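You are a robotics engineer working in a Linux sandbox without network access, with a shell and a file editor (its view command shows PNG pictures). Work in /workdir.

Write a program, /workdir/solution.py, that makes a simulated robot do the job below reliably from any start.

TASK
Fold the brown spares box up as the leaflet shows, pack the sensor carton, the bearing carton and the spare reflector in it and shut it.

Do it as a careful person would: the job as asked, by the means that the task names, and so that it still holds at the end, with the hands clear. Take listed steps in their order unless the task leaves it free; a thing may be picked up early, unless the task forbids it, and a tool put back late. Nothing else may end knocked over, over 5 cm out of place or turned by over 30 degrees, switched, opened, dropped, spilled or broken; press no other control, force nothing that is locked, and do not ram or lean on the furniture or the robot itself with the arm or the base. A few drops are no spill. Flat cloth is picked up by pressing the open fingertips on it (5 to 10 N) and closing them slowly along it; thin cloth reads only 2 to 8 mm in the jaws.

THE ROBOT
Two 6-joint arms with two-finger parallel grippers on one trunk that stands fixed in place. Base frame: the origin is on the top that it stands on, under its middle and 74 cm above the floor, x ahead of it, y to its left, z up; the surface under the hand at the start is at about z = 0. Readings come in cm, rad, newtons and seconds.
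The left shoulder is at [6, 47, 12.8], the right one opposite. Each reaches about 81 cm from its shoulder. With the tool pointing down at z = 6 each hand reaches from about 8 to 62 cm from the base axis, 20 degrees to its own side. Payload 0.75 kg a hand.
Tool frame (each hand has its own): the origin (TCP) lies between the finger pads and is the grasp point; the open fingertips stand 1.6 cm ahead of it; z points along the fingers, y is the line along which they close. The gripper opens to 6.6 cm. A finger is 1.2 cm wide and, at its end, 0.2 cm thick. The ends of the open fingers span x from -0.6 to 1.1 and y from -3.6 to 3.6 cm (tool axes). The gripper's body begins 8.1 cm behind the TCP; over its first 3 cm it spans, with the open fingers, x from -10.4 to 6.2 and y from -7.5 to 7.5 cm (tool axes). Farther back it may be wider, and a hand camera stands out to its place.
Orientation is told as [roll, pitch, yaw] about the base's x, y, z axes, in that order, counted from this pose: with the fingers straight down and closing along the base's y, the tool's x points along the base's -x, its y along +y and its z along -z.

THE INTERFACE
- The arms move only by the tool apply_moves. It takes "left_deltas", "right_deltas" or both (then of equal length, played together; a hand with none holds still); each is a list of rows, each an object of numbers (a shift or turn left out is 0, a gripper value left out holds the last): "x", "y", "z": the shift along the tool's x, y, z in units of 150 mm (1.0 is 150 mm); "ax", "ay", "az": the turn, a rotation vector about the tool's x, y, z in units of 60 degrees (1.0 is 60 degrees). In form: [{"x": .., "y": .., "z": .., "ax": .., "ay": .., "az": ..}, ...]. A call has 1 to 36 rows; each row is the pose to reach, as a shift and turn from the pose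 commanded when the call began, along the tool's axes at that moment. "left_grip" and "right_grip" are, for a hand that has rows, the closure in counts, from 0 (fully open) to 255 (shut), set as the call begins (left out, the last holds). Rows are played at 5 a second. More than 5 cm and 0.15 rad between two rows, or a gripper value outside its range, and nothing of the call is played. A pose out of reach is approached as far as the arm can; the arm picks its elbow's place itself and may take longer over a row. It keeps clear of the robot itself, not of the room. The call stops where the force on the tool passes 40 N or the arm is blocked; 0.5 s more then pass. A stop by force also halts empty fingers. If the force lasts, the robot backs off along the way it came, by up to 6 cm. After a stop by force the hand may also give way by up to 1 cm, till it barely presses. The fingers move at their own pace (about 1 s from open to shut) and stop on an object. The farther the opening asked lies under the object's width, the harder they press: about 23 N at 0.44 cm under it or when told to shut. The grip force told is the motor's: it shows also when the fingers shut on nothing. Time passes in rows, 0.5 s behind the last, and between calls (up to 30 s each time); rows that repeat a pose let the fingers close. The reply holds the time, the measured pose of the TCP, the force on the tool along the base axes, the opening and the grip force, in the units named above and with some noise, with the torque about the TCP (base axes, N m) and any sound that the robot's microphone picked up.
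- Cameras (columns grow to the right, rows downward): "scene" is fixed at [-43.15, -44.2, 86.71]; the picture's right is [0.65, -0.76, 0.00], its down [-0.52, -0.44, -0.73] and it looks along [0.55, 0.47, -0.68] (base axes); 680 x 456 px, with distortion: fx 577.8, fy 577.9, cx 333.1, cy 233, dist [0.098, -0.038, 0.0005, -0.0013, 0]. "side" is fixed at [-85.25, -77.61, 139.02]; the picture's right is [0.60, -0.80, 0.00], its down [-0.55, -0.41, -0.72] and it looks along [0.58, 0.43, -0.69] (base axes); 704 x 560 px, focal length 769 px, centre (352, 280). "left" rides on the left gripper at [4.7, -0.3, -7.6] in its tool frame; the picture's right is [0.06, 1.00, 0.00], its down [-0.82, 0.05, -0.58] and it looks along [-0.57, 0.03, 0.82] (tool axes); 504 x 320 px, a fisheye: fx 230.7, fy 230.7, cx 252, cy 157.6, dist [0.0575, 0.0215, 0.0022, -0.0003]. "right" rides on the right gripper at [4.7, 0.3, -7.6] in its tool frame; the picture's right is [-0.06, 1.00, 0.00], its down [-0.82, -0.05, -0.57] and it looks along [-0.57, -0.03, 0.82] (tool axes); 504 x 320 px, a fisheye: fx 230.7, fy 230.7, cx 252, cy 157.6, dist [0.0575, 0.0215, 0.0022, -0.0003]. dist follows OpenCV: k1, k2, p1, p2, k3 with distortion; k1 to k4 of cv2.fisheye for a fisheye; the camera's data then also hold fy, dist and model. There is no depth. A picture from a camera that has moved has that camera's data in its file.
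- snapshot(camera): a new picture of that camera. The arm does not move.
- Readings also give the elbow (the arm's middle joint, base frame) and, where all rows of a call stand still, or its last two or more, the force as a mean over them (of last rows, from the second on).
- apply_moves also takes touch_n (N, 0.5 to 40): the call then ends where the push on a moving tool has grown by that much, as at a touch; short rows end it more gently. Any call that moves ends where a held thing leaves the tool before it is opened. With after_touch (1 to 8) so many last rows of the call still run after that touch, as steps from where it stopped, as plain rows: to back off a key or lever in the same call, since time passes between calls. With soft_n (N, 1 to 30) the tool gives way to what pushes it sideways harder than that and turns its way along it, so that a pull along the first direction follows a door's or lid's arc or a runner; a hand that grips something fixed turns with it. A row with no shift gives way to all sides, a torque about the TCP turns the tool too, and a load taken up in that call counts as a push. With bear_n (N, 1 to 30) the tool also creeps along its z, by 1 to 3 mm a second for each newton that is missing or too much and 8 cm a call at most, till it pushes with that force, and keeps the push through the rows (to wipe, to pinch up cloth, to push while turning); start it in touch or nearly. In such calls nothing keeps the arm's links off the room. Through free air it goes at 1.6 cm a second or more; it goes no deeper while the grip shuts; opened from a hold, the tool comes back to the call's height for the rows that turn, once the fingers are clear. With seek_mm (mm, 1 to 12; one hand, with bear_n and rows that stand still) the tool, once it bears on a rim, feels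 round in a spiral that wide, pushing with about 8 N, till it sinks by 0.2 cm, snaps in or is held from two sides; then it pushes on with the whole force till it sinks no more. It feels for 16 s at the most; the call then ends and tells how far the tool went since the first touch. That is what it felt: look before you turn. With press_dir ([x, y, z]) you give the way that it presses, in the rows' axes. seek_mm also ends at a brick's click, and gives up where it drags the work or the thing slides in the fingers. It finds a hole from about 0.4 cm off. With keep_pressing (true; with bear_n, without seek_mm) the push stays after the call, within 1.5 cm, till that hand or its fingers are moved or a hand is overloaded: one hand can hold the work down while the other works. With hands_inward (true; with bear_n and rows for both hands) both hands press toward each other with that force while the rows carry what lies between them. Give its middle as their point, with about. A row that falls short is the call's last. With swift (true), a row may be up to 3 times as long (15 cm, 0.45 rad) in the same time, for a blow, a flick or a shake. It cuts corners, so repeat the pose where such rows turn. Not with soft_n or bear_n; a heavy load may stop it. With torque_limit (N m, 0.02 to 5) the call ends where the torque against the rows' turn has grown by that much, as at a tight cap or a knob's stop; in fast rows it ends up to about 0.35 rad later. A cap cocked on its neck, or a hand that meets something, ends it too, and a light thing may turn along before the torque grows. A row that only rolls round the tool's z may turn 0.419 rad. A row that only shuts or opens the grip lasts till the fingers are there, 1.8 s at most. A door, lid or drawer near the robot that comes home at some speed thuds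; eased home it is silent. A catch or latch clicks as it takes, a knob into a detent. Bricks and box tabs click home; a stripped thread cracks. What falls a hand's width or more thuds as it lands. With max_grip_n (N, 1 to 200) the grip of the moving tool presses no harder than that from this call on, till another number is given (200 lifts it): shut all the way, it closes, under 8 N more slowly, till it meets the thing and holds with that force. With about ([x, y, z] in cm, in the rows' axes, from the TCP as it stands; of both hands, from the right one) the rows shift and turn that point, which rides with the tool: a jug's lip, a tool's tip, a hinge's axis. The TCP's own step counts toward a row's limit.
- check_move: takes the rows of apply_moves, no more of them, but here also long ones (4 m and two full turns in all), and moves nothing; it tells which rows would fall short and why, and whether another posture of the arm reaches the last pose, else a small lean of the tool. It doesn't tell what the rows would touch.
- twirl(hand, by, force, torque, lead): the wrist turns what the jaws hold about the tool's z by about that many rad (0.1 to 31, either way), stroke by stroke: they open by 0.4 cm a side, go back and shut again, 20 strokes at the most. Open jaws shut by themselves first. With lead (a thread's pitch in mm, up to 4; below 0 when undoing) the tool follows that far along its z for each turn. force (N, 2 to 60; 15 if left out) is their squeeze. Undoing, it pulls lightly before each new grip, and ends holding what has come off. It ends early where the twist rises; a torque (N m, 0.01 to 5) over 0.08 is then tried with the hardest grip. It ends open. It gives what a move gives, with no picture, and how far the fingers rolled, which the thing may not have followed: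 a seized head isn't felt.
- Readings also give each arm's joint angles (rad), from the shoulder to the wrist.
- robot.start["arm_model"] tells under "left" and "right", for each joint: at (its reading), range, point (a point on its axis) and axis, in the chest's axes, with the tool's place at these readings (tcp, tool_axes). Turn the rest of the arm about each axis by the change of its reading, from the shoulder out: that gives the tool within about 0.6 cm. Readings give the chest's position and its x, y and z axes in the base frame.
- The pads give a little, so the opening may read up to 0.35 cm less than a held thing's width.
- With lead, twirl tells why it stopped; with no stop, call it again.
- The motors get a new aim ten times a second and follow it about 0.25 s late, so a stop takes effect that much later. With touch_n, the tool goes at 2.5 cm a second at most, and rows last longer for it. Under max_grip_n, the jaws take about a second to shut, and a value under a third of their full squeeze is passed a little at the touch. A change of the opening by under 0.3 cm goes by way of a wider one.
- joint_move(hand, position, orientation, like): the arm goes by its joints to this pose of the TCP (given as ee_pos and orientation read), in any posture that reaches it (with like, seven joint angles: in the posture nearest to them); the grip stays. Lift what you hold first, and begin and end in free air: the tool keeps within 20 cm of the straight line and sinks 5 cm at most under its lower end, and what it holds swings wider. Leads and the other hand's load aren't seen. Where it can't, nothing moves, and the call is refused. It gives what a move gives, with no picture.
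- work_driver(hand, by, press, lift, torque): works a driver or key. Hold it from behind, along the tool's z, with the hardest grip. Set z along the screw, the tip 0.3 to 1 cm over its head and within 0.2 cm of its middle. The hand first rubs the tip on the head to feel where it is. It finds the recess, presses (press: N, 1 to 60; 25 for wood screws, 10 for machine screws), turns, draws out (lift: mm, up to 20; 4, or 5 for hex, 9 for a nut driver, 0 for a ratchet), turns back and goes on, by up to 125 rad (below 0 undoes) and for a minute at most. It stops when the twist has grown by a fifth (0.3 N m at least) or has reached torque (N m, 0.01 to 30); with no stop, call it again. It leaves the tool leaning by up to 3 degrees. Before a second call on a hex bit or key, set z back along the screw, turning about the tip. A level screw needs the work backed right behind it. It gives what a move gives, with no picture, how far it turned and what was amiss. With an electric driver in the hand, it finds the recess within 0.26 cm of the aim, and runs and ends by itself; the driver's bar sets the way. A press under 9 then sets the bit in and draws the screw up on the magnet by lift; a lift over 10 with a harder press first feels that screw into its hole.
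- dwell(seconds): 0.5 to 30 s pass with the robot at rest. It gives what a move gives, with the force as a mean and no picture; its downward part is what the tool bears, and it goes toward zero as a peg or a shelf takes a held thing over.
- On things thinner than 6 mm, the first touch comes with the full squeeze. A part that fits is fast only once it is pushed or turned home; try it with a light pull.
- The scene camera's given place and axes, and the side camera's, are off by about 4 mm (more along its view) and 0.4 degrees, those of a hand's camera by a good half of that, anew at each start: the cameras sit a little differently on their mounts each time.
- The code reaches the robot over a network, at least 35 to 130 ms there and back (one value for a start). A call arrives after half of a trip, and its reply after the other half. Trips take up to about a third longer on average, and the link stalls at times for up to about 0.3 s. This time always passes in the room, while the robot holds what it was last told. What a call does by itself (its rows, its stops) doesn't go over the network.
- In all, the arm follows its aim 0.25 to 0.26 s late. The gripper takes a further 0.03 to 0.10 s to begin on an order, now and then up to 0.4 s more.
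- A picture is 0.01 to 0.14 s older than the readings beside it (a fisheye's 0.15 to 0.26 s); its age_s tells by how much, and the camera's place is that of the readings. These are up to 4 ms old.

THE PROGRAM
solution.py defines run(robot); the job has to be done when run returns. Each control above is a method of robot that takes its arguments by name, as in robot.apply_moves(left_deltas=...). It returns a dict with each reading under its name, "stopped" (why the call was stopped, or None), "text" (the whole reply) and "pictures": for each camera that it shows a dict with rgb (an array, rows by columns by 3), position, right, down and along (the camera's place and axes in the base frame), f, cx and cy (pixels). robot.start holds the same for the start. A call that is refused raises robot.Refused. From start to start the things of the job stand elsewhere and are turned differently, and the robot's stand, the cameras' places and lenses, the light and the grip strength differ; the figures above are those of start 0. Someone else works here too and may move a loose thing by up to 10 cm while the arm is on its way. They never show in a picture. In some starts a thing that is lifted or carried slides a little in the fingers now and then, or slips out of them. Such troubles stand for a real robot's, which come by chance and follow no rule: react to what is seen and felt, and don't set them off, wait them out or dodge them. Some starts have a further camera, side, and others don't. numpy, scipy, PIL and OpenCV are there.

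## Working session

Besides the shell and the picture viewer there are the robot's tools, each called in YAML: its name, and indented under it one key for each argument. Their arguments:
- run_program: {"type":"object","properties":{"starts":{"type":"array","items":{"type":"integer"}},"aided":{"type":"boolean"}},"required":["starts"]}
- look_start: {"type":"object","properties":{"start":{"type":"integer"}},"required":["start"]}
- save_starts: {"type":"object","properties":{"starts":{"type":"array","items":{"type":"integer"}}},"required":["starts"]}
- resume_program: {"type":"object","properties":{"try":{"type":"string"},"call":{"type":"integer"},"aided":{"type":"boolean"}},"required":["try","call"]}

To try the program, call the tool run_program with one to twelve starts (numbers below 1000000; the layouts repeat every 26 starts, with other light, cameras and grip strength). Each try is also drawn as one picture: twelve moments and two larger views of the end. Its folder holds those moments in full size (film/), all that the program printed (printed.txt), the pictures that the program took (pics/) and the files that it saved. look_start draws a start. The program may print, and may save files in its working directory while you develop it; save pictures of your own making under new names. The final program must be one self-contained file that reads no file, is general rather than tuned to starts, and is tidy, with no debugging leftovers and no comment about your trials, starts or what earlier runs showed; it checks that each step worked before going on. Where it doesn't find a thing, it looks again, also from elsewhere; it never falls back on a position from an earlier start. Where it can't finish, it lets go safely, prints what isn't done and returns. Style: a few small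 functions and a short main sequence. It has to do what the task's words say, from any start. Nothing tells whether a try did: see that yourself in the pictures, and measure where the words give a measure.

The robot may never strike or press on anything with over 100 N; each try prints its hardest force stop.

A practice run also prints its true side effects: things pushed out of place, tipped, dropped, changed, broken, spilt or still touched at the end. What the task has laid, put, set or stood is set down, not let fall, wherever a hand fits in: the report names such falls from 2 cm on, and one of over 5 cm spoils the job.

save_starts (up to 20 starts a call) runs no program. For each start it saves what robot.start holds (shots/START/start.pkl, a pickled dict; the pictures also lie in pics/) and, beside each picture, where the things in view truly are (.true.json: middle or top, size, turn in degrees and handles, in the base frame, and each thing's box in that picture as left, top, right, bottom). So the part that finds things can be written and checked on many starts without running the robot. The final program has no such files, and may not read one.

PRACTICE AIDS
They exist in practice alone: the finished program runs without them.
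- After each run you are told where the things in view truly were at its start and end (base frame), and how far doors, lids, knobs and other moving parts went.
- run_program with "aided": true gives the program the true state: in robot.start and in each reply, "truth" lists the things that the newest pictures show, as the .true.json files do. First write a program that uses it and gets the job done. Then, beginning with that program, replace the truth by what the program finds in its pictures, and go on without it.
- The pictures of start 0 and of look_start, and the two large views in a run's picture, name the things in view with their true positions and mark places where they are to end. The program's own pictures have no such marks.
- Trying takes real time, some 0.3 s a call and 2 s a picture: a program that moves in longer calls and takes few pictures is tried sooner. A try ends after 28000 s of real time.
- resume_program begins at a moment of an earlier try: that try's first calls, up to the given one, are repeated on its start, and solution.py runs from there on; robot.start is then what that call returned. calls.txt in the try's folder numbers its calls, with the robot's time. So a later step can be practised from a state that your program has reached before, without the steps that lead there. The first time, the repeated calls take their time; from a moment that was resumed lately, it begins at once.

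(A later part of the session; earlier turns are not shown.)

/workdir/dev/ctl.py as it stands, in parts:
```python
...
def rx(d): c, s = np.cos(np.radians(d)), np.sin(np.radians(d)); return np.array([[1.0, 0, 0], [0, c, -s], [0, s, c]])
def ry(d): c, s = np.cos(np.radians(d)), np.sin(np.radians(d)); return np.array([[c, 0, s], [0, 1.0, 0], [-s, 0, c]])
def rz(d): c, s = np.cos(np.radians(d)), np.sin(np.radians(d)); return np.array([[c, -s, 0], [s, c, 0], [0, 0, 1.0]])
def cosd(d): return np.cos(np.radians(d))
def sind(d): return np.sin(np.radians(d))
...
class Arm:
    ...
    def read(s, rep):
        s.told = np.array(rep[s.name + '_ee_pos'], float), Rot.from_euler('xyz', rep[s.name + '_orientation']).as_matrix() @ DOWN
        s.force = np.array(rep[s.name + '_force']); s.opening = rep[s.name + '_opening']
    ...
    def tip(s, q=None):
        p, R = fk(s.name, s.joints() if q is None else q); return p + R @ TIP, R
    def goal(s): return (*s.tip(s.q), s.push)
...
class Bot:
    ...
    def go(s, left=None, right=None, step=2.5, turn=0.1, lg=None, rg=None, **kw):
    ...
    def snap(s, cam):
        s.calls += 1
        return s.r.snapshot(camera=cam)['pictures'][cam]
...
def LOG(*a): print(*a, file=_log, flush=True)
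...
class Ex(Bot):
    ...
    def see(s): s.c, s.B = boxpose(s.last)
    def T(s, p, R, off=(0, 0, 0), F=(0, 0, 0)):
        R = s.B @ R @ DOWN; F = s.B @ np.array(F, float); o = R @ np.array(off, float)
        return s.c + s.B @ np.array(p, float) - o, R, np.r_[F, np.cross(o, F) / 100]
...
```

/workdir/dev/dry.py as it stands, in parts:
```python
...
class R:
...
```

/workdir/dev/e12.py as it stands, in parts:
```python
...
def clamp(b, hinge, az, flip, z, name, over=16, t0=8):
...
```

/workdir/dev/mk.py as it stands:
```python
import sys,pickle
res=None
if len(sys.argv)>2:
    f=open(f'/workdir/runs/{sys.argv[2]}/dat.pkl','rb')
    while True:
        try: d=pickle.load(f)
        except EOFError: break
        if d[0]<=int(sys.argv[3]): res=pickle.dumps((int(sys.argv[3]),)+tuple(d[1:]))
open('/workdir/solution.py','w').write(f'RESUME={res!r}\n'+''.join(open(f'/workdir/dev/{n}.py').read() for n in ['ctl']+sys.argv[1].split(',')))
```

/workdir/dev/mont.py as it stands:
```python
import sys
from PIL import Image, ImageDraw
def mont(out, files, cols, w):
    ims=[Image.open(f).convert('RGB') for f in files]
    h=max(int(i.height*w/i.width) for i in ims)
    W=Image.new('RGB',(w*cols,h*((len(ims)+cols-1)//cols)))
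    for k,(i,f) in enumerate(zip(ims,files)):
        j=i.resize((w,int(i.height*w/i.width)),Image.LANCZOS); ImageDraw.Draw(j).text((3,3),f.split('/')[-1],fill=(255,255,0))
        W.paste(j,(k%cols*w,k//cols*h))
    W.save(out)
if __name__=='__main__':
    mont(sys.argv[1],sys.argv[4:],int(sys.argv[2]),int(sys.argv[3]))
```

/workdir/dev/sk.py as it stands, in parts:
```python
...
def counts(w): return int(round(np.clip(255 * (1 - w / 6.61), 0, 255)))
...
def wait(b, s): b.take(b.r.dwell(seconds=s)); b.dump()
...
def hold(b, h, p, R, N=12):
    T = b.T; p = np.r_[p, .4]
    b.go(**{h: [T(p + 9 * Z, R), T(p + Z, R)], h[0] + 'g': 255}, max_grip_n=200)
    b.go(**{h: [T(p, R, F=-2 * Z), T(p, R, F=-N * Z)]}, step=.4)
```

```bash
cd /workdir
cat >> dev/sk.py <<'EOF'
def tip_about(b, grip, R, hinge, A, N):
    H = np.array([0, hinge, .15])
    return [b.T(H + rx(a) @ (grip - H), rx(a) @ R, F=-N * min(1, .3 + abs(a) / 15) * Z) for a in A]
EOF
cat > dev/e16.py <<'EOF'
def front(b):
    b.see(); T = b.T; u = lambda a: np.array([0, cosd(a), sind(a)]); H = np.array([0, 8.15, .15]); K = np.array([0, 7.6, 5.0]); hp = [0, -3.8, .4]; RH = rx(25) @ rz(90)
    def P(p, t, w, F=(0, 0, 0)): return T(p, rx(-t), [0, -w / 2, 0], F)
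    def log(tag): b.log('left', f'{tag} {b.L.opening}', [0, -b.L.opening / 2, 0])
    hold(b, 'right', hp[:2], RH)
    b.go(left=[P([0, 24, 16], 25, 0)], lg=255); b.snap('left'); b.go(left=[P([0, 19.3, 7], 28, 0), P([0, 17.5, 2.6], 28, 0)])
    for A in ((18, 28, 38, 48), (58, 68, 77, 85)):
        b.go(left=[P(H + 8.6 * u(a), 28, 0, 2 * u(a + 90) - 1 * cosd(a) * u(a)) for a in A], step=.8); log(A[-1])
    p0 = b.R.tip()[0]; c0 = b.c; b.c = b.c + [-2, 5, 0]
    b.go(left=[P(H + 8.8 * u(85), 22, 0, -2 * Y)], right=[T(hp, RH, F=(0, 4, -10))], step=.8); log('moved'); b.snap('left'); b.see(); LOG(b.c - c0, b.R.tip()[0] - p0)
    b.go(left=[P(H + 8.8 * u(86), 18, w, -2 * Y) for w in (0, 1.5, 3, 4.5, 6, 6)], lg=counts(6)); log('open')
    for A, t in (((100, 115, 130), 16), ((145, 160, 175), 13)):
        b.go(left=[P(K + 3.5 * u(a), t, 6, 5 * u(a + 90) - Y) for a in A], step=.5); log(A[-1])
    b.go(right=[T([0, -5, 9], RH), T([0, -15, 15], rx(10) @ rz(90))]); log('alone'); b.snap('right')
    for A in ((190, 205), (218, 230), (240, 250)):
        W = [.9 - 3.3 * cosd(a) for a in A]
        b.go(left=[P(K + 3.3 * u(a), 3, w, -5 * Z) for a, w in zip(A, W)], step=.4, lg=counts(W[-1])); log(A[-1])
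    b.snap('left')
    b.go(left=[P([0, 8.3 - w, 1.5], 2, w, -3 * Z) for w in (1.6, 1.2, 1.1, 1.1)], lg=255); log('shut'); wait(b, 3); log('shut')
    b.go(left=[T([0, 7.8, 1.7], rx(-2))] * 3 + [T([0, 7.8, 9], rx(-10))], lg=counts(4)); log('rest'); b.snap('left')
def main(robot):
    b = Ex(robot); T = b.T
    b.go(left=[T([7, 18, 6], rx(-30)), T([0, 45, 20], rx(-10))])
    g = np.array([-5.15, 7.8, 2.6])
    b.go(right=tip_about(b, g, np.eye(3), 8.15, np.linspace(0, -45, 10), 5)); b.log('right', b.R.opening); wait(b, 8); b.log('right', b.R.opening); b.snap('scene')
    b.go(right=tip_about(b, g, np.eye(3), 8.15, np.linspace(-40, 0, 9), 3))
    b.go(right=[T(g, rz(0))] * 3 + [T(g + 7 * Z, rz(0)), T([0, 0, 10], rz(90))], rg=counts(3)); b.log('right', 'rest')
    front(b); b.snap('scene')
EOF
python dev/mk.py sk,e16 031_start0 99; python dev/dry.py 20.4 -17.4 7
```

```text
16 gap 1.0
17 gap 0.6
18 gap 0.3
calls 29 []
```

resume_program:
  try: "031_start0"
  call: 99
  aided: true

```text
start 0: the program ran to its end; ended at 427 s after 14 calls; force stops 1, the hardest at 40 N; side effects: spares box is still touched; spares box inner is still touched; picture: runs/033_start0/film.png
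truly, at the start (base frame, cm): brown spares box middle [19.5, -9.6, 0.2], turned -175.0 degrees; sensor carton middle [10.7, 32.7, 1.5], turned -14.0 degrees; brown spares box inside top [19.5, -9.7, 0.3], turned -175.0 degrees; bearing carton middle [8.3, 25.0, 1.4], turned -14.0 degrees; spare reflector middle [5.9, 17.4, 1.3], turned -21.0 degrees; orange wiper middle [35.2, 45.7, 1.9], its own corners [[25.3, 43.6, 2.6], [26.5, 51.3, 0.1], [45.1, 55.6, 0.1], [32.3, 41.2, 1.0]], 28% lying open; brown spares box lid flap middle [22.2, -39.7, 0.2], turned to 0.0 degrees (shut 90.0, open 0.0); brown spares box left lid wing middle [31.4, -29.5, 0.2], turned to 0.0 degrees (shut 90.0, open 0.0); blue t-shirt middle [57.2, 47.6, 4.6], its own corners (two of the hem, then the upper outer ends) [[47.3, 51.9, 0.2], [50.5, 50.0, 0.1], [47.5, 43.6, 3.1], [47.5, 45.1, 0.4]], the middle of its top edge [63.0, 45.4, 7.9], 13% lying open; brown spares box lid middle [21.3, -30.1, 0.2], turned to 0.0 degrees (shut 90.0, open 0.0); brown spares box left back ear middle [31.4, -19.0, 0.2], turned to 0.0 degrees (shut 90.0, open 0.0); brown spares box right lid wing middle [11.4, -31.3, 0.2], turned to 0.0 degrees (shut 90.0, open 0.0); brown spares box back wall middle [20.4, -20.1, 0.2], turned to -0.0 degrees (shut 90.0, open 0.0); spares tray middle [8.3, 25.0, 0.7], turned -17.0 degrees; brown spares box left side middle [30.5, -8.6, 0.2], turned to 0.0 degrees (shut 90.0, open 0.0); leaflet middle [48.7, -5.2, 13.3], turned -106.0 degrees
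truly, at the end (base frame, cm): brown spares box middle [21.6, -15.9, 0.2], turned -164.0 degrees; sensor carton middle [10.7, 32.7, 1.5], turned -14.0 degrees; brown spares box inside top [21.6, -16.0, 0.3], turned -164.0 degrees; bearing carton middle [8.3, 25.0, 1.4], turned -14.0 degrees; spare reflector middle [5.9, 17.4, 1.3], turned -21.0 degrees; brown spares box inner wall middle [18.8, -6.4, 7.8], turned to 4.4 degrees (shut 90.0, open 0.0); brown spares box wall top middle [18.9, -6.7, 5.1], turned to 5.2 degrees (shut 90.0, open 0.0); brown spares box back wall middle [24.6, -26.0, 0.2], turned to 0.0 degrees (shut 90.0, open 0.0); brown spares box left back ear middle [30.0, -21.6, 3.0], turned to 87.8 degrees (shut 90.0, open 0.0); brown spares box right back ear middle [17.6, -25.3, 3.0], turned to 87.7 degrees (shut 90.0, open 0.0); brown spares box front wall middle [19.1, -7.4, 2.5], turned to 74.3 degrees (shut 90.0, open 0.0); brown spares box left side middle [30.3, -13.3, 2.5], turned to 78.8 degrees (shut 90.0, open 0.0); brown spares box right side middle [12.8, -18.4, 2.5], turned to 78.9 degrees (shut 90.0, open 0.0); brown spares box left front ear middle [25.3, -6.5, 3.1], turned to 87.2 degrees (shut 90.0, open 0.0); brown spares box right front ear middle [13.4, -10.0, 3.1], turned to 88.2 degrees (shut 90.0, open 0.0); brown spares box lid middle [27.4, -35.6, 0.2], turned to -0.0 degrees (shut 90.0, open 0.0)
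truly, parts that move: brown spares box lid flap turns from 90 (shut) to 0 (open) degrees: 0 at the start, 0 to 0 on the way, 0 at the end; brown spares box left lid wing turns from 90 (shut) to 0 (open) degrees: 0 at the start, 0 to 0 on the way, 0 at the end; brown spares box lid turns from 90 (shut) to 0 (open) degrees: 0 at the start, -0.2 to 0.2 on the way, -0 at the end; brown spares box left back ear turns from 90 (shut) to 0 (open) degrees: 0 at the start, -0.5 to 150.2 on the way, 87.8 at the end; brown spares box right lid wing turns from 90 (shut) to 0 (open) degrees: 0 at the start, -0.8 to 0.1 on the way, -0.3 at the end; brown spares box back wall turns from 90 (shut) to 0 (open) degrees: -0 at the start, -1.7 to 0.4 on the way, 0 at the end; brown spares box left side turns from 90 (shut) to 0 (open) degrees: 0 at the start, 0 to 91.9 on the way, 78.8 at the end; brown spares box right side turns from 90 (shut) to 0 (open) degrees: 77.7 at the start, 77.7 to 92 on the way, 78.9 at the end
```

```bash
cd /workdir && ./lg | sed 's/BE.=8[78]//g'
```

```text
101 0.23 r [-5.03  9.49  2.06] e [ 0.12 -0.14 -0.07] F [-1 -3  6] box [21.1, -14.3, 5.7] 15 t43 S+=79 S-=92 FE+=87 FE-=96   FW=43 BW=-2
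102 0.2 r [-5.05  9.56  2.01] e [ 0.1  -0.07 -0.12] F [ 1 -2  4] box [21.0, -14.2, 5.8] 15 t44 S+=79 S-=92 FE+=87 FE-=95   FW=44 BW=-2
105 rest r [-0.01 -0.01 10.13] e [-0.01 -0.01  0.13] F [1 2 0] box [21.5, -16.2, 0.2] 16 t0 S+=79 S-=79 FE+=87 FE-=89   FW=23
111 48 0.0 l [-0.17 13.59  7.15] e [-0.17 -0.32  0.61] F [-1  7  4] box [21.6, -16.2, 0.1] 16 t0 S+=79 S-=79 FE+=87 FE-=88   FW=47 WT=9 IW=8
112 85 0.0 l [-0.17  8.91  8.87] e [-0.17  0.01  0.16] F [0 5 0] box [21.6, -16.2, 0.1] 16 t0 S+=79 S-=79 FE+=87 FE-=88   FW=78 WT=8 IW=7
  !! ['stopped in row 4 (right hand): the force on the tool passed its limit at 40 N (the readings are from after the stop); the commanded pose is now the measured one']
```

```bash
cd /workdir
cat >> dev/sk.py <<'EOF'
def carry(b, to, yaw, s=1):
    b.see(); T = b.T; g = np.array([8.9 * s, 0, 2.8]); R = ry(6 * s) @ rz(90)
    b.go(right=[T(g + 6 * Z, R), T(g, R)], rg=counts(3.5), max_grip_n=200); b.go(right=[T(g, R)] * 5, rg=255)
    b.c, b.B = np.r_[to, 0.], rz(yaw); b.go(right=[T(g, R)], step=1, turn=.05)
    b.go(right=[T(g, R)] * 3 + [T(g + 6 * Z, R)], rg=counts(3.5)); b.see(); b.log('right', 'carried')
EOF
python - <<'EOF'
s=open('/workdir/dev/e16.py').read().split('def main')[0]
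L=s.split('\n'); L=[l for l in L if 'p0' not in l]; s='\n'.join(L)
s=s.replace('rx(25) @ rz(90)','rx(28) @ rz(90)').replace('u(86), 18','u(88), 24').replace('130), 16)','130), 24)').replace('175), 13)','175), 20)')
s=s.replace("    for A in ((190, 205)","    b.go(left=[P(K + 3.5 * u(175), 6, 6, 5 * u(265) - Y)]); log('up')\n    for A in ((190, 205)")
open('/workdir/dev/e17.py','w').write(s+'''def main(robot):
    b = Ex(robot); T = b.T
    carry(b, [17, -13], 0); front(b); b.snap('scene')
''')
EOF
python dev/mk.py sk,e17 033_start0 105; python dev/dry.py 17 -13 0
```

```text
14 gap 1.9
calls 26 []
```

resume_program:
  try: "033_start0"
  call: 105
  aided: true

```text
start 0: the program ran to its end; ended at 455 s after 26 calls; force stops 0; side effects: none; picture: runs/034_start0/film.png
truly, at the start (base frame, cm): brown spares box middle [19.5, -9.6, 0.2], turned -175.0 degrees; sensor carton middle [10.7, 32.7, 1.5], turned -14.0 degrees; brown spares box inside top [19.5, -9.7, 0.3], turned -175.0 degrees; bearing carton middle [8.3, 25.0, 1.4], turned -14.0 degrees; spare reflector middle [5.9, 17.4, 1.3], turned -21.0 degrees; orange wiper middle [35.2, 45.7, 1.9], its own corners [[25.3, 43.6, 2.6], [26.5, 51.3, 0.1], [45.1, 55.6, 0.1], [32.3, 41.2, 1.0]], 28% lying open; brown spares box lid flap middle [22.2, -39.7, 0.2], turned to 0.0 degrees (shut 90.0, open 0.0); brown spares box left lid wing middle [31.4, -29.5, 0.2], turned to 0.0 degrees (shut 90.0, open 0.0); blue t-shirt middle [57.2, 47.6, 4.6], its own corners (two of the hem, then the upper outer ends) [[47.3, 51.9, 0.2], [50.5, 50.0, 0.1], [47.5, 43.6, 3.1], [47.5, 45.1, 0.4]], the middle of its top edge [63.0, 45.4, 7.9], 13% lying open; brown spares box lid middle [21.3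, -30.1, 0.2], turned to 0.0 degrees (shut 90.0, open 0.0); brown spares box left back ear middle [31.4, -19.0, 0.2], turned to 0.0 degrees (shut 90.0, open 0.0); brown spares box right lid wing middle [11.4, -31.3, 0.2], turned to 0.0 degrees (shut 90.0, open 0.0); brown spares box back wall middle [20.4, -20.1, 0.2], turned to -0.0 degrees (shut 90.0, open 0.0); spares tray middle [8.3, 25.0, 0.7], turned -17.0 degrees; brown spares box left side middle [30.5, -8.6, 0.2], turned to 0.0 degrees (shut 90.0, open 0.0); leaflet middle [48.7, -5.2, 13.3], turned -106.0 degrees
truly, at the end (base frame, cm): brown spares box middle [17.0, -13.2, 0.2], turned -180.0 degrees; sensor carton middle [10.7, 32.7, 1.5], turned -14.0 degrees; brown spares box inside top [17.0, -13.3, 0.3], turned -180.0 degrees; bearing carton middle [8.3, 25.0, 1.4], turned -14.0 degrees; spare reflector middle [5.9, 17.4, 1.3], turned -21.0 degrees; brown spares box inner wall middle [17.0, -3.5, 6.2], turned to 69.4 degrees (shut 90.0, open 0.0); brown spares box wall top middle [17.0, -1.9, 4.2], turned to 15.2 degrees (shut 90.0, open 0.0); brown spares box front wall middle [17.0, -3.5, 2.0], turned to 51.6 degrees (shut 90.0, open 0.0); brown spares box right front ear middle [10.7, -5.2, 3.1], turned to 86.9 degrees (shut 90.0, open 0.0); brown spares box left front ear middle [23.2, -5.2, 3.1], turned to 86.8 degrees (shut 90.0, open 0.0); brown spares box right side middle [7.9, -13.2, 2.5], turned to 79.1 degrees (shut 90.0, open 0.0); brown spares box left side middle [26.1, -13.1, 2.5], turned to 79.2 degrees (shut 90.0, open 0.0); brown spares box left back ear middle [23.5, -21.1, 3.0], turned to 87.7 degrees (shut 90.0, open 0.0); brown spares box right back ear middle [10.6, -21.1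, 3.0], turned to 87.6 degrees (shut 90.0, open 0.0); brown spares box back wall middle [17.0, -23.7, 0.2], turned to -0.0 degrees (shut 90.0, open 0.0); brown spares box lid middle [17.0, -33.8, 0.2], turned to 0.0 degrees (shut 90.0, open 0.0)
truly, parts that move: brown spares box lid flap turns from 90 (shut) to 0 (open) degrees: 0 at the start, 0 to 0 on the way, 0 at the end; brown spares box left lid wing turns from 90 (shut) to 0 (open) degrees: 0 at the start, 0 to 0 on the way, 0 at the end; brown spares box lid turns from 90 (shut) to 0 (open) degrees: 0 at the start, -0.1 to 0 on the way, 0 at the end; brown spares box left back ear turns from 90 (shut) to 0 (open) degrees: 0 at the start, 0 to 87.8 on the way, 87.7 at the end; brown spares box right lid wing turns from 90 (shut) to 0 (open) degrees: 0 at the start, -0.2 to 0 on the way, -0.1 at the end; brown spares box back wall turns from 90 (shut) to 0 (open) degrees: -0 at the start, -1.7 to 0.2 on the way, -0 at the end; brown spares box left side turns from 90 (shut) to 0 (open) degrees: 0 at the start, 0 to 86.7 on the way, 79.2 at the end; brown spares box right front ear turns from 90 (shut) to 0 (open) degrees: 88.6 at the start, 86.9 to 98 on the way, 86.9 at the end
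```

```bash
cd /workdir && ./lg | sed 's/BE.=8[78]//g'
```

```text
109 carried r [ 8.91 -0.17  8.9 ] e [-0.19 -0.07  0.1 ] F [ 1 -1 -1] box [16.8, -12.9, 0.2] 0 t0 S+=79 S-=79 FE+=87 FE-=88   FW=22
115 48 0.0 l [ 0.25 13.88  7.03] e [ 0.25 -0.02  0.49] F [-1  8  3] box [16.9, -12.8, 0.1] 0 t0 S+=79 S-=79 FE+=87 FE-=88   FW=46 WT=9 IW=8
116 85 0.0 l [0.2  8.85 8.83] e [ 0.2  -0.05  0.11] F [0 4 0] box [16.9, -12.8, 0.1] 0 t0 S+=79 S-=79 FE+=87 FE-=88   FW=80 WT=8 IW=7
117 open 6.03 l [-0.28  8.13  9.84] e [-0.27 -0.35  0.82] F [ 1 -2  4] box [16.9, -12.8, 0.1] 0 t0 S+=79 S-=79 FE+=88 FE-=88   FW=85 WT=7 IW=6
118 130 6.03 l [-0.16  4.8   7.97] e [-0.16 -0.55  0.23] F [1 3 4] box [16.9, -12.8, 0.1] 0 t0 S+=79 S-=79 FE+=98 FE-=98   FW=92 WT=34 IW=13
119 175 6.0 l [-0.14  3.96  5.21] e [-0.14 -0.16 -0.11] F [ 0  4 11] box [16.9, -12.8, 0.1] 0 t0 S+=79 S-=79 FE+=94 FE-=94   FW=91 WT=23 IW=69
120 alone 6.06 l [-0.14  3.95  4.74] e [-0.14 -0.13 -0.57] F [0 0 5] box [16.9, -12.9, 0.2] 0 t0 S+=80 S-=80 FE+=94 FE-=94   FW=91 WT=25 IW=75
122 up 6.03 l [-0.19  4.09  4.74] e [-0.19 -0.01 -0.55] F [0 2 3] box [16.9, -12.9, 0.2] 0 t0 S+=81 S-=81 FE+=89 FE-=89   FW=87 WT=28 IW=77
123 205 3.97 l [-0.18  4.75  3.89] e [-0.18  0.19  0.29] F [-1  4 14] box [16.9, -12.3, 0.2] 0 t0 S+=82 S-=82 FE+=92 FE-=92   FW=91 WT=24 IW=90
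124 230 3.48 l [-0.23  5.17  3.51] e [-0.23 -0.08  1.  ] F [ 1  0 13] box [16.9, -12.4, 0.2] 0 t0 S+=83 S-=83 FE+=91 FE-=91   FW=90 WT=23 IW=100
125 250 2.84 l [-0.31  5.83  3.46] e [-0.3  -0.24  1.51] F [-1  0 12] box [16.9, -12.4, 0.2] 0 t0 S+=83 S-=83 FE+=89 FE-=89   FW=89 WT=23 IW=107
127 shut 2.15 l [-0.25  6.32  3.37] e [-0.24 -0.35  1.82] F [-2  4 14] box [16.9, -12.5, 0.2] 0 t0 S+=85 S-=85 FE-=90   FW=89 WT=28 IW=113
128 shut 1.39 l [-0.16  6.79  3.28] e [-0.16 -0.26  1.76] F [-1  4 14] box [17.0, -12.8, 0.2] 0 t0 S+=87 S-=87 FE-=90   FW=90 WT=34 IW=124
129 rest 3.97 l [-0.18  5.89  9.19] e [-0.18  0.04 -0.16] F [ 1 -4  0] box [17.0, -13.2, 0.2] 0 t0 S+=80 S-=79 FE-=87   FW=52 WT=15 IW=72
```

```bash
cd /workdir && ls runs/034_start0/pics/*.png runs/034_start0/film; python dev/mont.py pics/m.png 2 640 $(ls runs/034_start0/pics/*left.png | tail -3) $(ls runs/034_start0/pics/*right.png | tail -1)
```

```text
runs/034_start0/pics/148_left.png
runs/034_start0/pics/157_right.png
runs/034_start0/pics/162_left.png
runs/034_start0/pics/167_left.png
runs/034_start0/pics/168_scene.png

runs/034_start0/film:
00_388s.png
01_388s.png
02_408s.png
03_408s.png
04_432s.png
05_432s.png
06_455s.png
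07_455s.png
08_455s.png
09_455s.png
10_455s.png
11_455s.png
```

View /workdir/pics/m.png

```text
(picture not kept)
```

```bash
cd /workdir
cat > dev/e18.py <<'EOF'
def main(robot):
    b = Ex(robot); T = b.T
    def P(p, t, w, F=(0, 0, 0)): return T(p, rx(-t), [0, -w / 2, 0], F)
    def log(tag): b.log('left', f'{tag} {b.L.opening}', [0, -b.L.opening / 2, 0])
    for y, z, w, N in ((4.0, 4.2, 4.4, 7), (4.4, 3.2, 4.0, 9), (5.0, 2.4, 3.4, 9), (5.8, 1.8, 2.6, 8), (6.6, 1.5, 1.8, 6)):
        b.go(left=[P([0, y, z], 4, w, -N * Z)], step=.3); b.go(left=[b.L.goal()] * 4, lg=counts(w)); log(z)
    b.go(left=[P([0, 7.3, 1.4], 2, 1, -4 * Z)] * 4, lg=255); log('shut')
    for k in range(3): wait(b, 4); log('shut')
    for t, N in ((-4, 6), (6, 6), (0, 10)): b.go(left=[P([0, 7.3, 1.4], t, 1, -N * Z)] * 3, turn=.03); log(t)
    b.snap('left')
    b.go(left=[T([0, 7.8, 1.7], rx(-2))] * 3, lg=counts(1.6)); log('rest'); b.snap('left')
EOF
python dev/mk.py sk,e18 034_start0 122; python dev/dry.py 17 -13 0
```

```text
calls 20 []
```

resume_program:
  try: "034_start0"
  call: 122
  aided: true

```text
start 0: the program ran to its end; ended at 482 s after 20 calls; force stops 0; side effects: spares box front is still touched; spares box roll is still touched; picture: runs/035_start0/film.png
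truly, at the start (base frame, cm): brown spares box middle [19.5, -9.6, 0.2], turned -175.0 degrees; sensor carton middle [10.7, 32.7, 1.5], turned -14.0 degrees; brown spares box inside top [19.5, -9.7, 0.3], turned -175.0 degrees; bearing carton middle [8.3, 25.0, 1.4], turned -14.0 degrees; spare reflector middle [5.9, 17.4, 1.3], turned -21.0 degrees; orange wiper middle [35.2, 45.7, 1.9], its own corners [[25.3, 43.6, 2.6], [26.5, 51.3, 0.1], [45.1, 55.6, 0.1], [32.3, 41.2, 1.0]], 28% lying open; brown spares box lid flap middle [22.2, -39.7, 0.2], turned to 0.0 degrees (shut 90.0, open 0.0); brown spares box left lid wing middle [31.4, -29.5, 0.2], turned to 0.0 degrees (shut 90.0, open 0.0); blue t-shirt middle [57.2, 47.6, 4.6], its own corners (two of the hem, then the upper outer ends) [[47.3, 51.9, 0.2], [50.5, 50.0, 0.1], [47.5, 43.6, 3.1], [47.5, 45.1, 0.4]], the middle of its top edge [63.0, 45.4, 7.9], 13% lying open; brown spares box lid middle [21.3, -30.1, 0.2], turned to 0.0 degrees (shut 90.0, open 0.0); brown spares box left back ear middle [31.4, -19.0, 0.2], turned to 0.0 degrees (shut 90.0, open 0.0); brown spares box right lid wing middle [11.4, -31.3, 0.2], turned to 0.0 degrees (shut 90.0, open 0.0); brown spares box back wall middle [20.4, -20.1, 0.2], turned to -0.0 degrees (shut 90.0, open 0.0); spares tray middle [8.3, 25.0, 0.7], turned -17.0 degrees; brown spares box left side middle [30.5, -8.6, 0.2], turned to 0.0 degrees (shut 90.0, open 0.0); leaflet middle [48.7, -5.2, 13.3], turned -106.0 degrees
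truly, at the end (base frame, cm): brown spares box middle [16.9, -14.2, 0.6], turned -180.0 degrees; sensor carton middle [10.7, 32.7, 1.5], turned -14.0 degrees; brown spares box inside top [16.9, -14.4, 0.8], turned -180.0 degrees; bearing carton middle [8.3, 25.0, 1.4], turned -14.0 degrees; spare reflector middle [5.9, 17.4, 1.3], turned -21.0 degrees; brown spares box front wall middle [16.9, -5.0, 3.2], turned to 60.1 degrees (shut 90.0, open 0.0); brown spares box wall top middle [16.9, -3.8, 5.7], turned to 12.9 degrees (shut 90.0, open 0.0); brown spares box inner wall middle [16.9, -4.8, 8.1], turned to 40.6 degrees (shut 90.0, open 0.0); brown spares box right front ear middle [10.6, -6.5, 4.0], turned to 88.2 degrees (shut 90.0, open 0.0); brown spares box left front ear middle [23.1, -6.4, 4.0], turned to 87.9 degrees (shut 90.0, open 0.0); brown spares box right side middle [7.8, -14.3, 3.0], turned to 78.8 degrees (shut 90.0, open 0.0); brown spares box left side middle [26.0, -14.3, 3.0], turned to 78.9 degrees (shut 90.0, open 0.0); brown spares box left back ear middle [23.4, -22.3, 3.1], turned to 87.5 degrees (shut 90.0, open 0.0); brown spares box right back ear middle [10.4, -22.3, 3.1], turned to 87.4 degrees (shut 90.0, open 0.0); brown spares box back wall middle [16.9, -24.8, 0.2], turned to 1.9 degrees (shut 90.0, open 0.0); brown spares box lid middle [16.9, -34.8, 0.2], turned to 1.0 degrees (shut 90.0, open 0.0)
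truly, parts that move: brown spares box lid flap turns from 90 (shut) to 0 (open) degrees: 0 at the start, 0 to 0 on the way, 0 at the end; brown spares box left lid wing turns from 90 (shut) to 0 (open) degrees: 0 at the start, 0 to 0.1 on the way, 0.1 at the end; brown spares box lid turns from 90 (shut) to 0 (open) degrees: 0 at the start, -0.1 to 1 on the way, 1 at the end; brown spares box left back ear turns from 90 (shut) to 0 (open) degrees: 0 at the start, 0 to 87.8 on the way, 87.5 at the end; brown spares box right lid wing turns from 90 (shut) to 0 (open) degrees: 0 at the start, -0.2 to 0 on the way, 0 at the end; brown spares box back wall turns from 90 (shut) to 0 (open) degrees: -0 at the start, -0 to 1.9 on the way, 1.9 at the end; brown spares box left side turns from 90 (shut) to 0 (open) degrees: 0 at the start, 0 to 83.3 on the way, 78.9 at the end; brown spares box right side turns from 90 (shut) to 0 (open) degrees: 79.1 at the start, 78.7 to 82.3 on the way, 78.8 at the end
```

```bash
cd /workdir && ./lg | sed 's/BE.=8[78]//g'
```

```text
124 4.2 4.49 l [-0.14  4.07  3.44] e [-0.13  0.11 -0.73] F [0 1 5] box [16.9, -12.4, 0.2] 0 t0 S+=82 S-=82 FE+=91 FE-=91   FW=90 WT=26 IW=92
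126 3.2 4.0 l [-0.31  5.4   0.74] e [-0.31  1.01 -2.35] F [-1  0  0] box [16.8, -14.3, 0.2] 0 t0 S+=79 S-=79 FE+=88 FE-=88   FW=54 WT=14 IW=50
128 2.4 3.39 l [-0.45  6.03  0.11] e [-0.45  1.03 -2.2 ] F [ 0 -2  2] box [16.8, -14.3, 0.2] 0 t0 S+=79 S-=79 FE+=88 FE-=88   FW=53 WT=14 IW=50
130 1.8 2.61 l [-0.47  6.52  0.11] e [-0.47  0.73 -1.64] F [ 1 -4  0] box [16.8, -14.4, 0.2] 0 t0 S+=79 S-=79 FE+=88 FE-=88   FW=54 WT=14 IW=50
132 1.5 1.8 l [-0.33  7.28  0.14] e [-0.32  0.69 -1.34] F [ 0 -5  0] box [16.9, -13.5, 0.2] -1 t0 S+=79 S-=79 FE+=88 FE-=88   FW=63 WT=14 IW=47
133 shut 0.58 l [-0.11  7.86  0.85] e [-0.11  0.35 -0.54] F [-2  4  3] box [17.3, -13.0, 0.2] 1 t0 S+=79 S-=79 FE+=88 FE-=88   FW=79 WT=4 IW=25
134 shut 0.58 l [-0.11  7.84  0.86] e [-0.11  0.33 -0.53] F [0 5 3] box [17.3, -13.0, 0.2] 1 t0 S+=79 S-=79 FE+=88 FE-=88   FW=79 WT=4 IW=25
135 shut 0.55 l [-0.11  7.85  0.86] e [-0.11  0.32 -0.53] F [-1  3  4] box [17.3, -13.0, 0.2] 1 t0 S+=79 S-=79 FE+=88 FE-=88   FW=79 WT=4 IW=24
136 shut 0.55 l [-0.1   7.83  0.86] e [-0.1   0.3  -0.53] F [0 2 5] box [17.3, -13.0, 0.2] 1 t0 S+=79 S-=79 FE+=88 FE-=88   FW=79 WT=4 IW=24
137 -4 0.55 l [0.01 7.76 0.85] e [ 0.01  0.23 -0.56] F [1 3 6] box [17.3, -13.0, 0.2] 1 t0 S+=79 S-=79 FE+=88 FE-=88   FW=85 WT=4 IW=24
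138 6 0.52 l [-0.15  7.94  0.89] e [-0.15  0.4  -0.49] F [-1 -3  5] box [17.4, -13.1, 0.2] 2 t0 S+=79 S-=79 FE+=88 FE-=88   FW=75 WT=4 IW=23
139 0 0.52 l [0.04 7.85 0.89] e [ 0.04  0.31 -0.51] F [ 1  4 13] box [17.4, -13.0, 0.2] 2 t0 S+=79 S-=79 FE+=88 FE-=88   FW=81 WT=4 IW=23
141 rest 1.65 l [-0.25  6.97  1.64] e [-0.25 -0.01 -0.09] F [ 0 -4  0] box [16.9, -14.2, 0.6] 0 t3 S+=79 S-=79 FE-=88   FW=60 WT=13 IW=41 BW=2 LID=1
```

```bash
cd /workdir && ls dev runs | head -120
```

```text
dev:
an10.py
an3.py
an4.py
an5.py
an6.py
an7.py
an8.py
an9.py
cam.py
ctl.py
dry.py
e1.py
e10.py
e11.py
e12.py
e13.py
e14.py
e15.py
e16.py
e17.py
e18.py
e2.py
e3.py
e4.py
e5.py
e6.py
e7.py
e8.py
e9.py
kin.py
lib0.py
map.py
mk.py
mont.py
sk.py
stack.py
trk0.py

runs:
003_start0
004_start0
005_start0
005_start24
006_start0
007_start0
008_start0
009_start0
010_start0
011_start0
012_start0
013_start0
014_start0
015_start0
016_start0
017_start0
018_start0
019_start0
020_start0
021_start0
022_start0
023_start0
024_start0
025_start0
026_start0
027_start0
028_start0
029_start0
030_start0
031_start0
032_start0
033_start0
034_start0
035_start0
```

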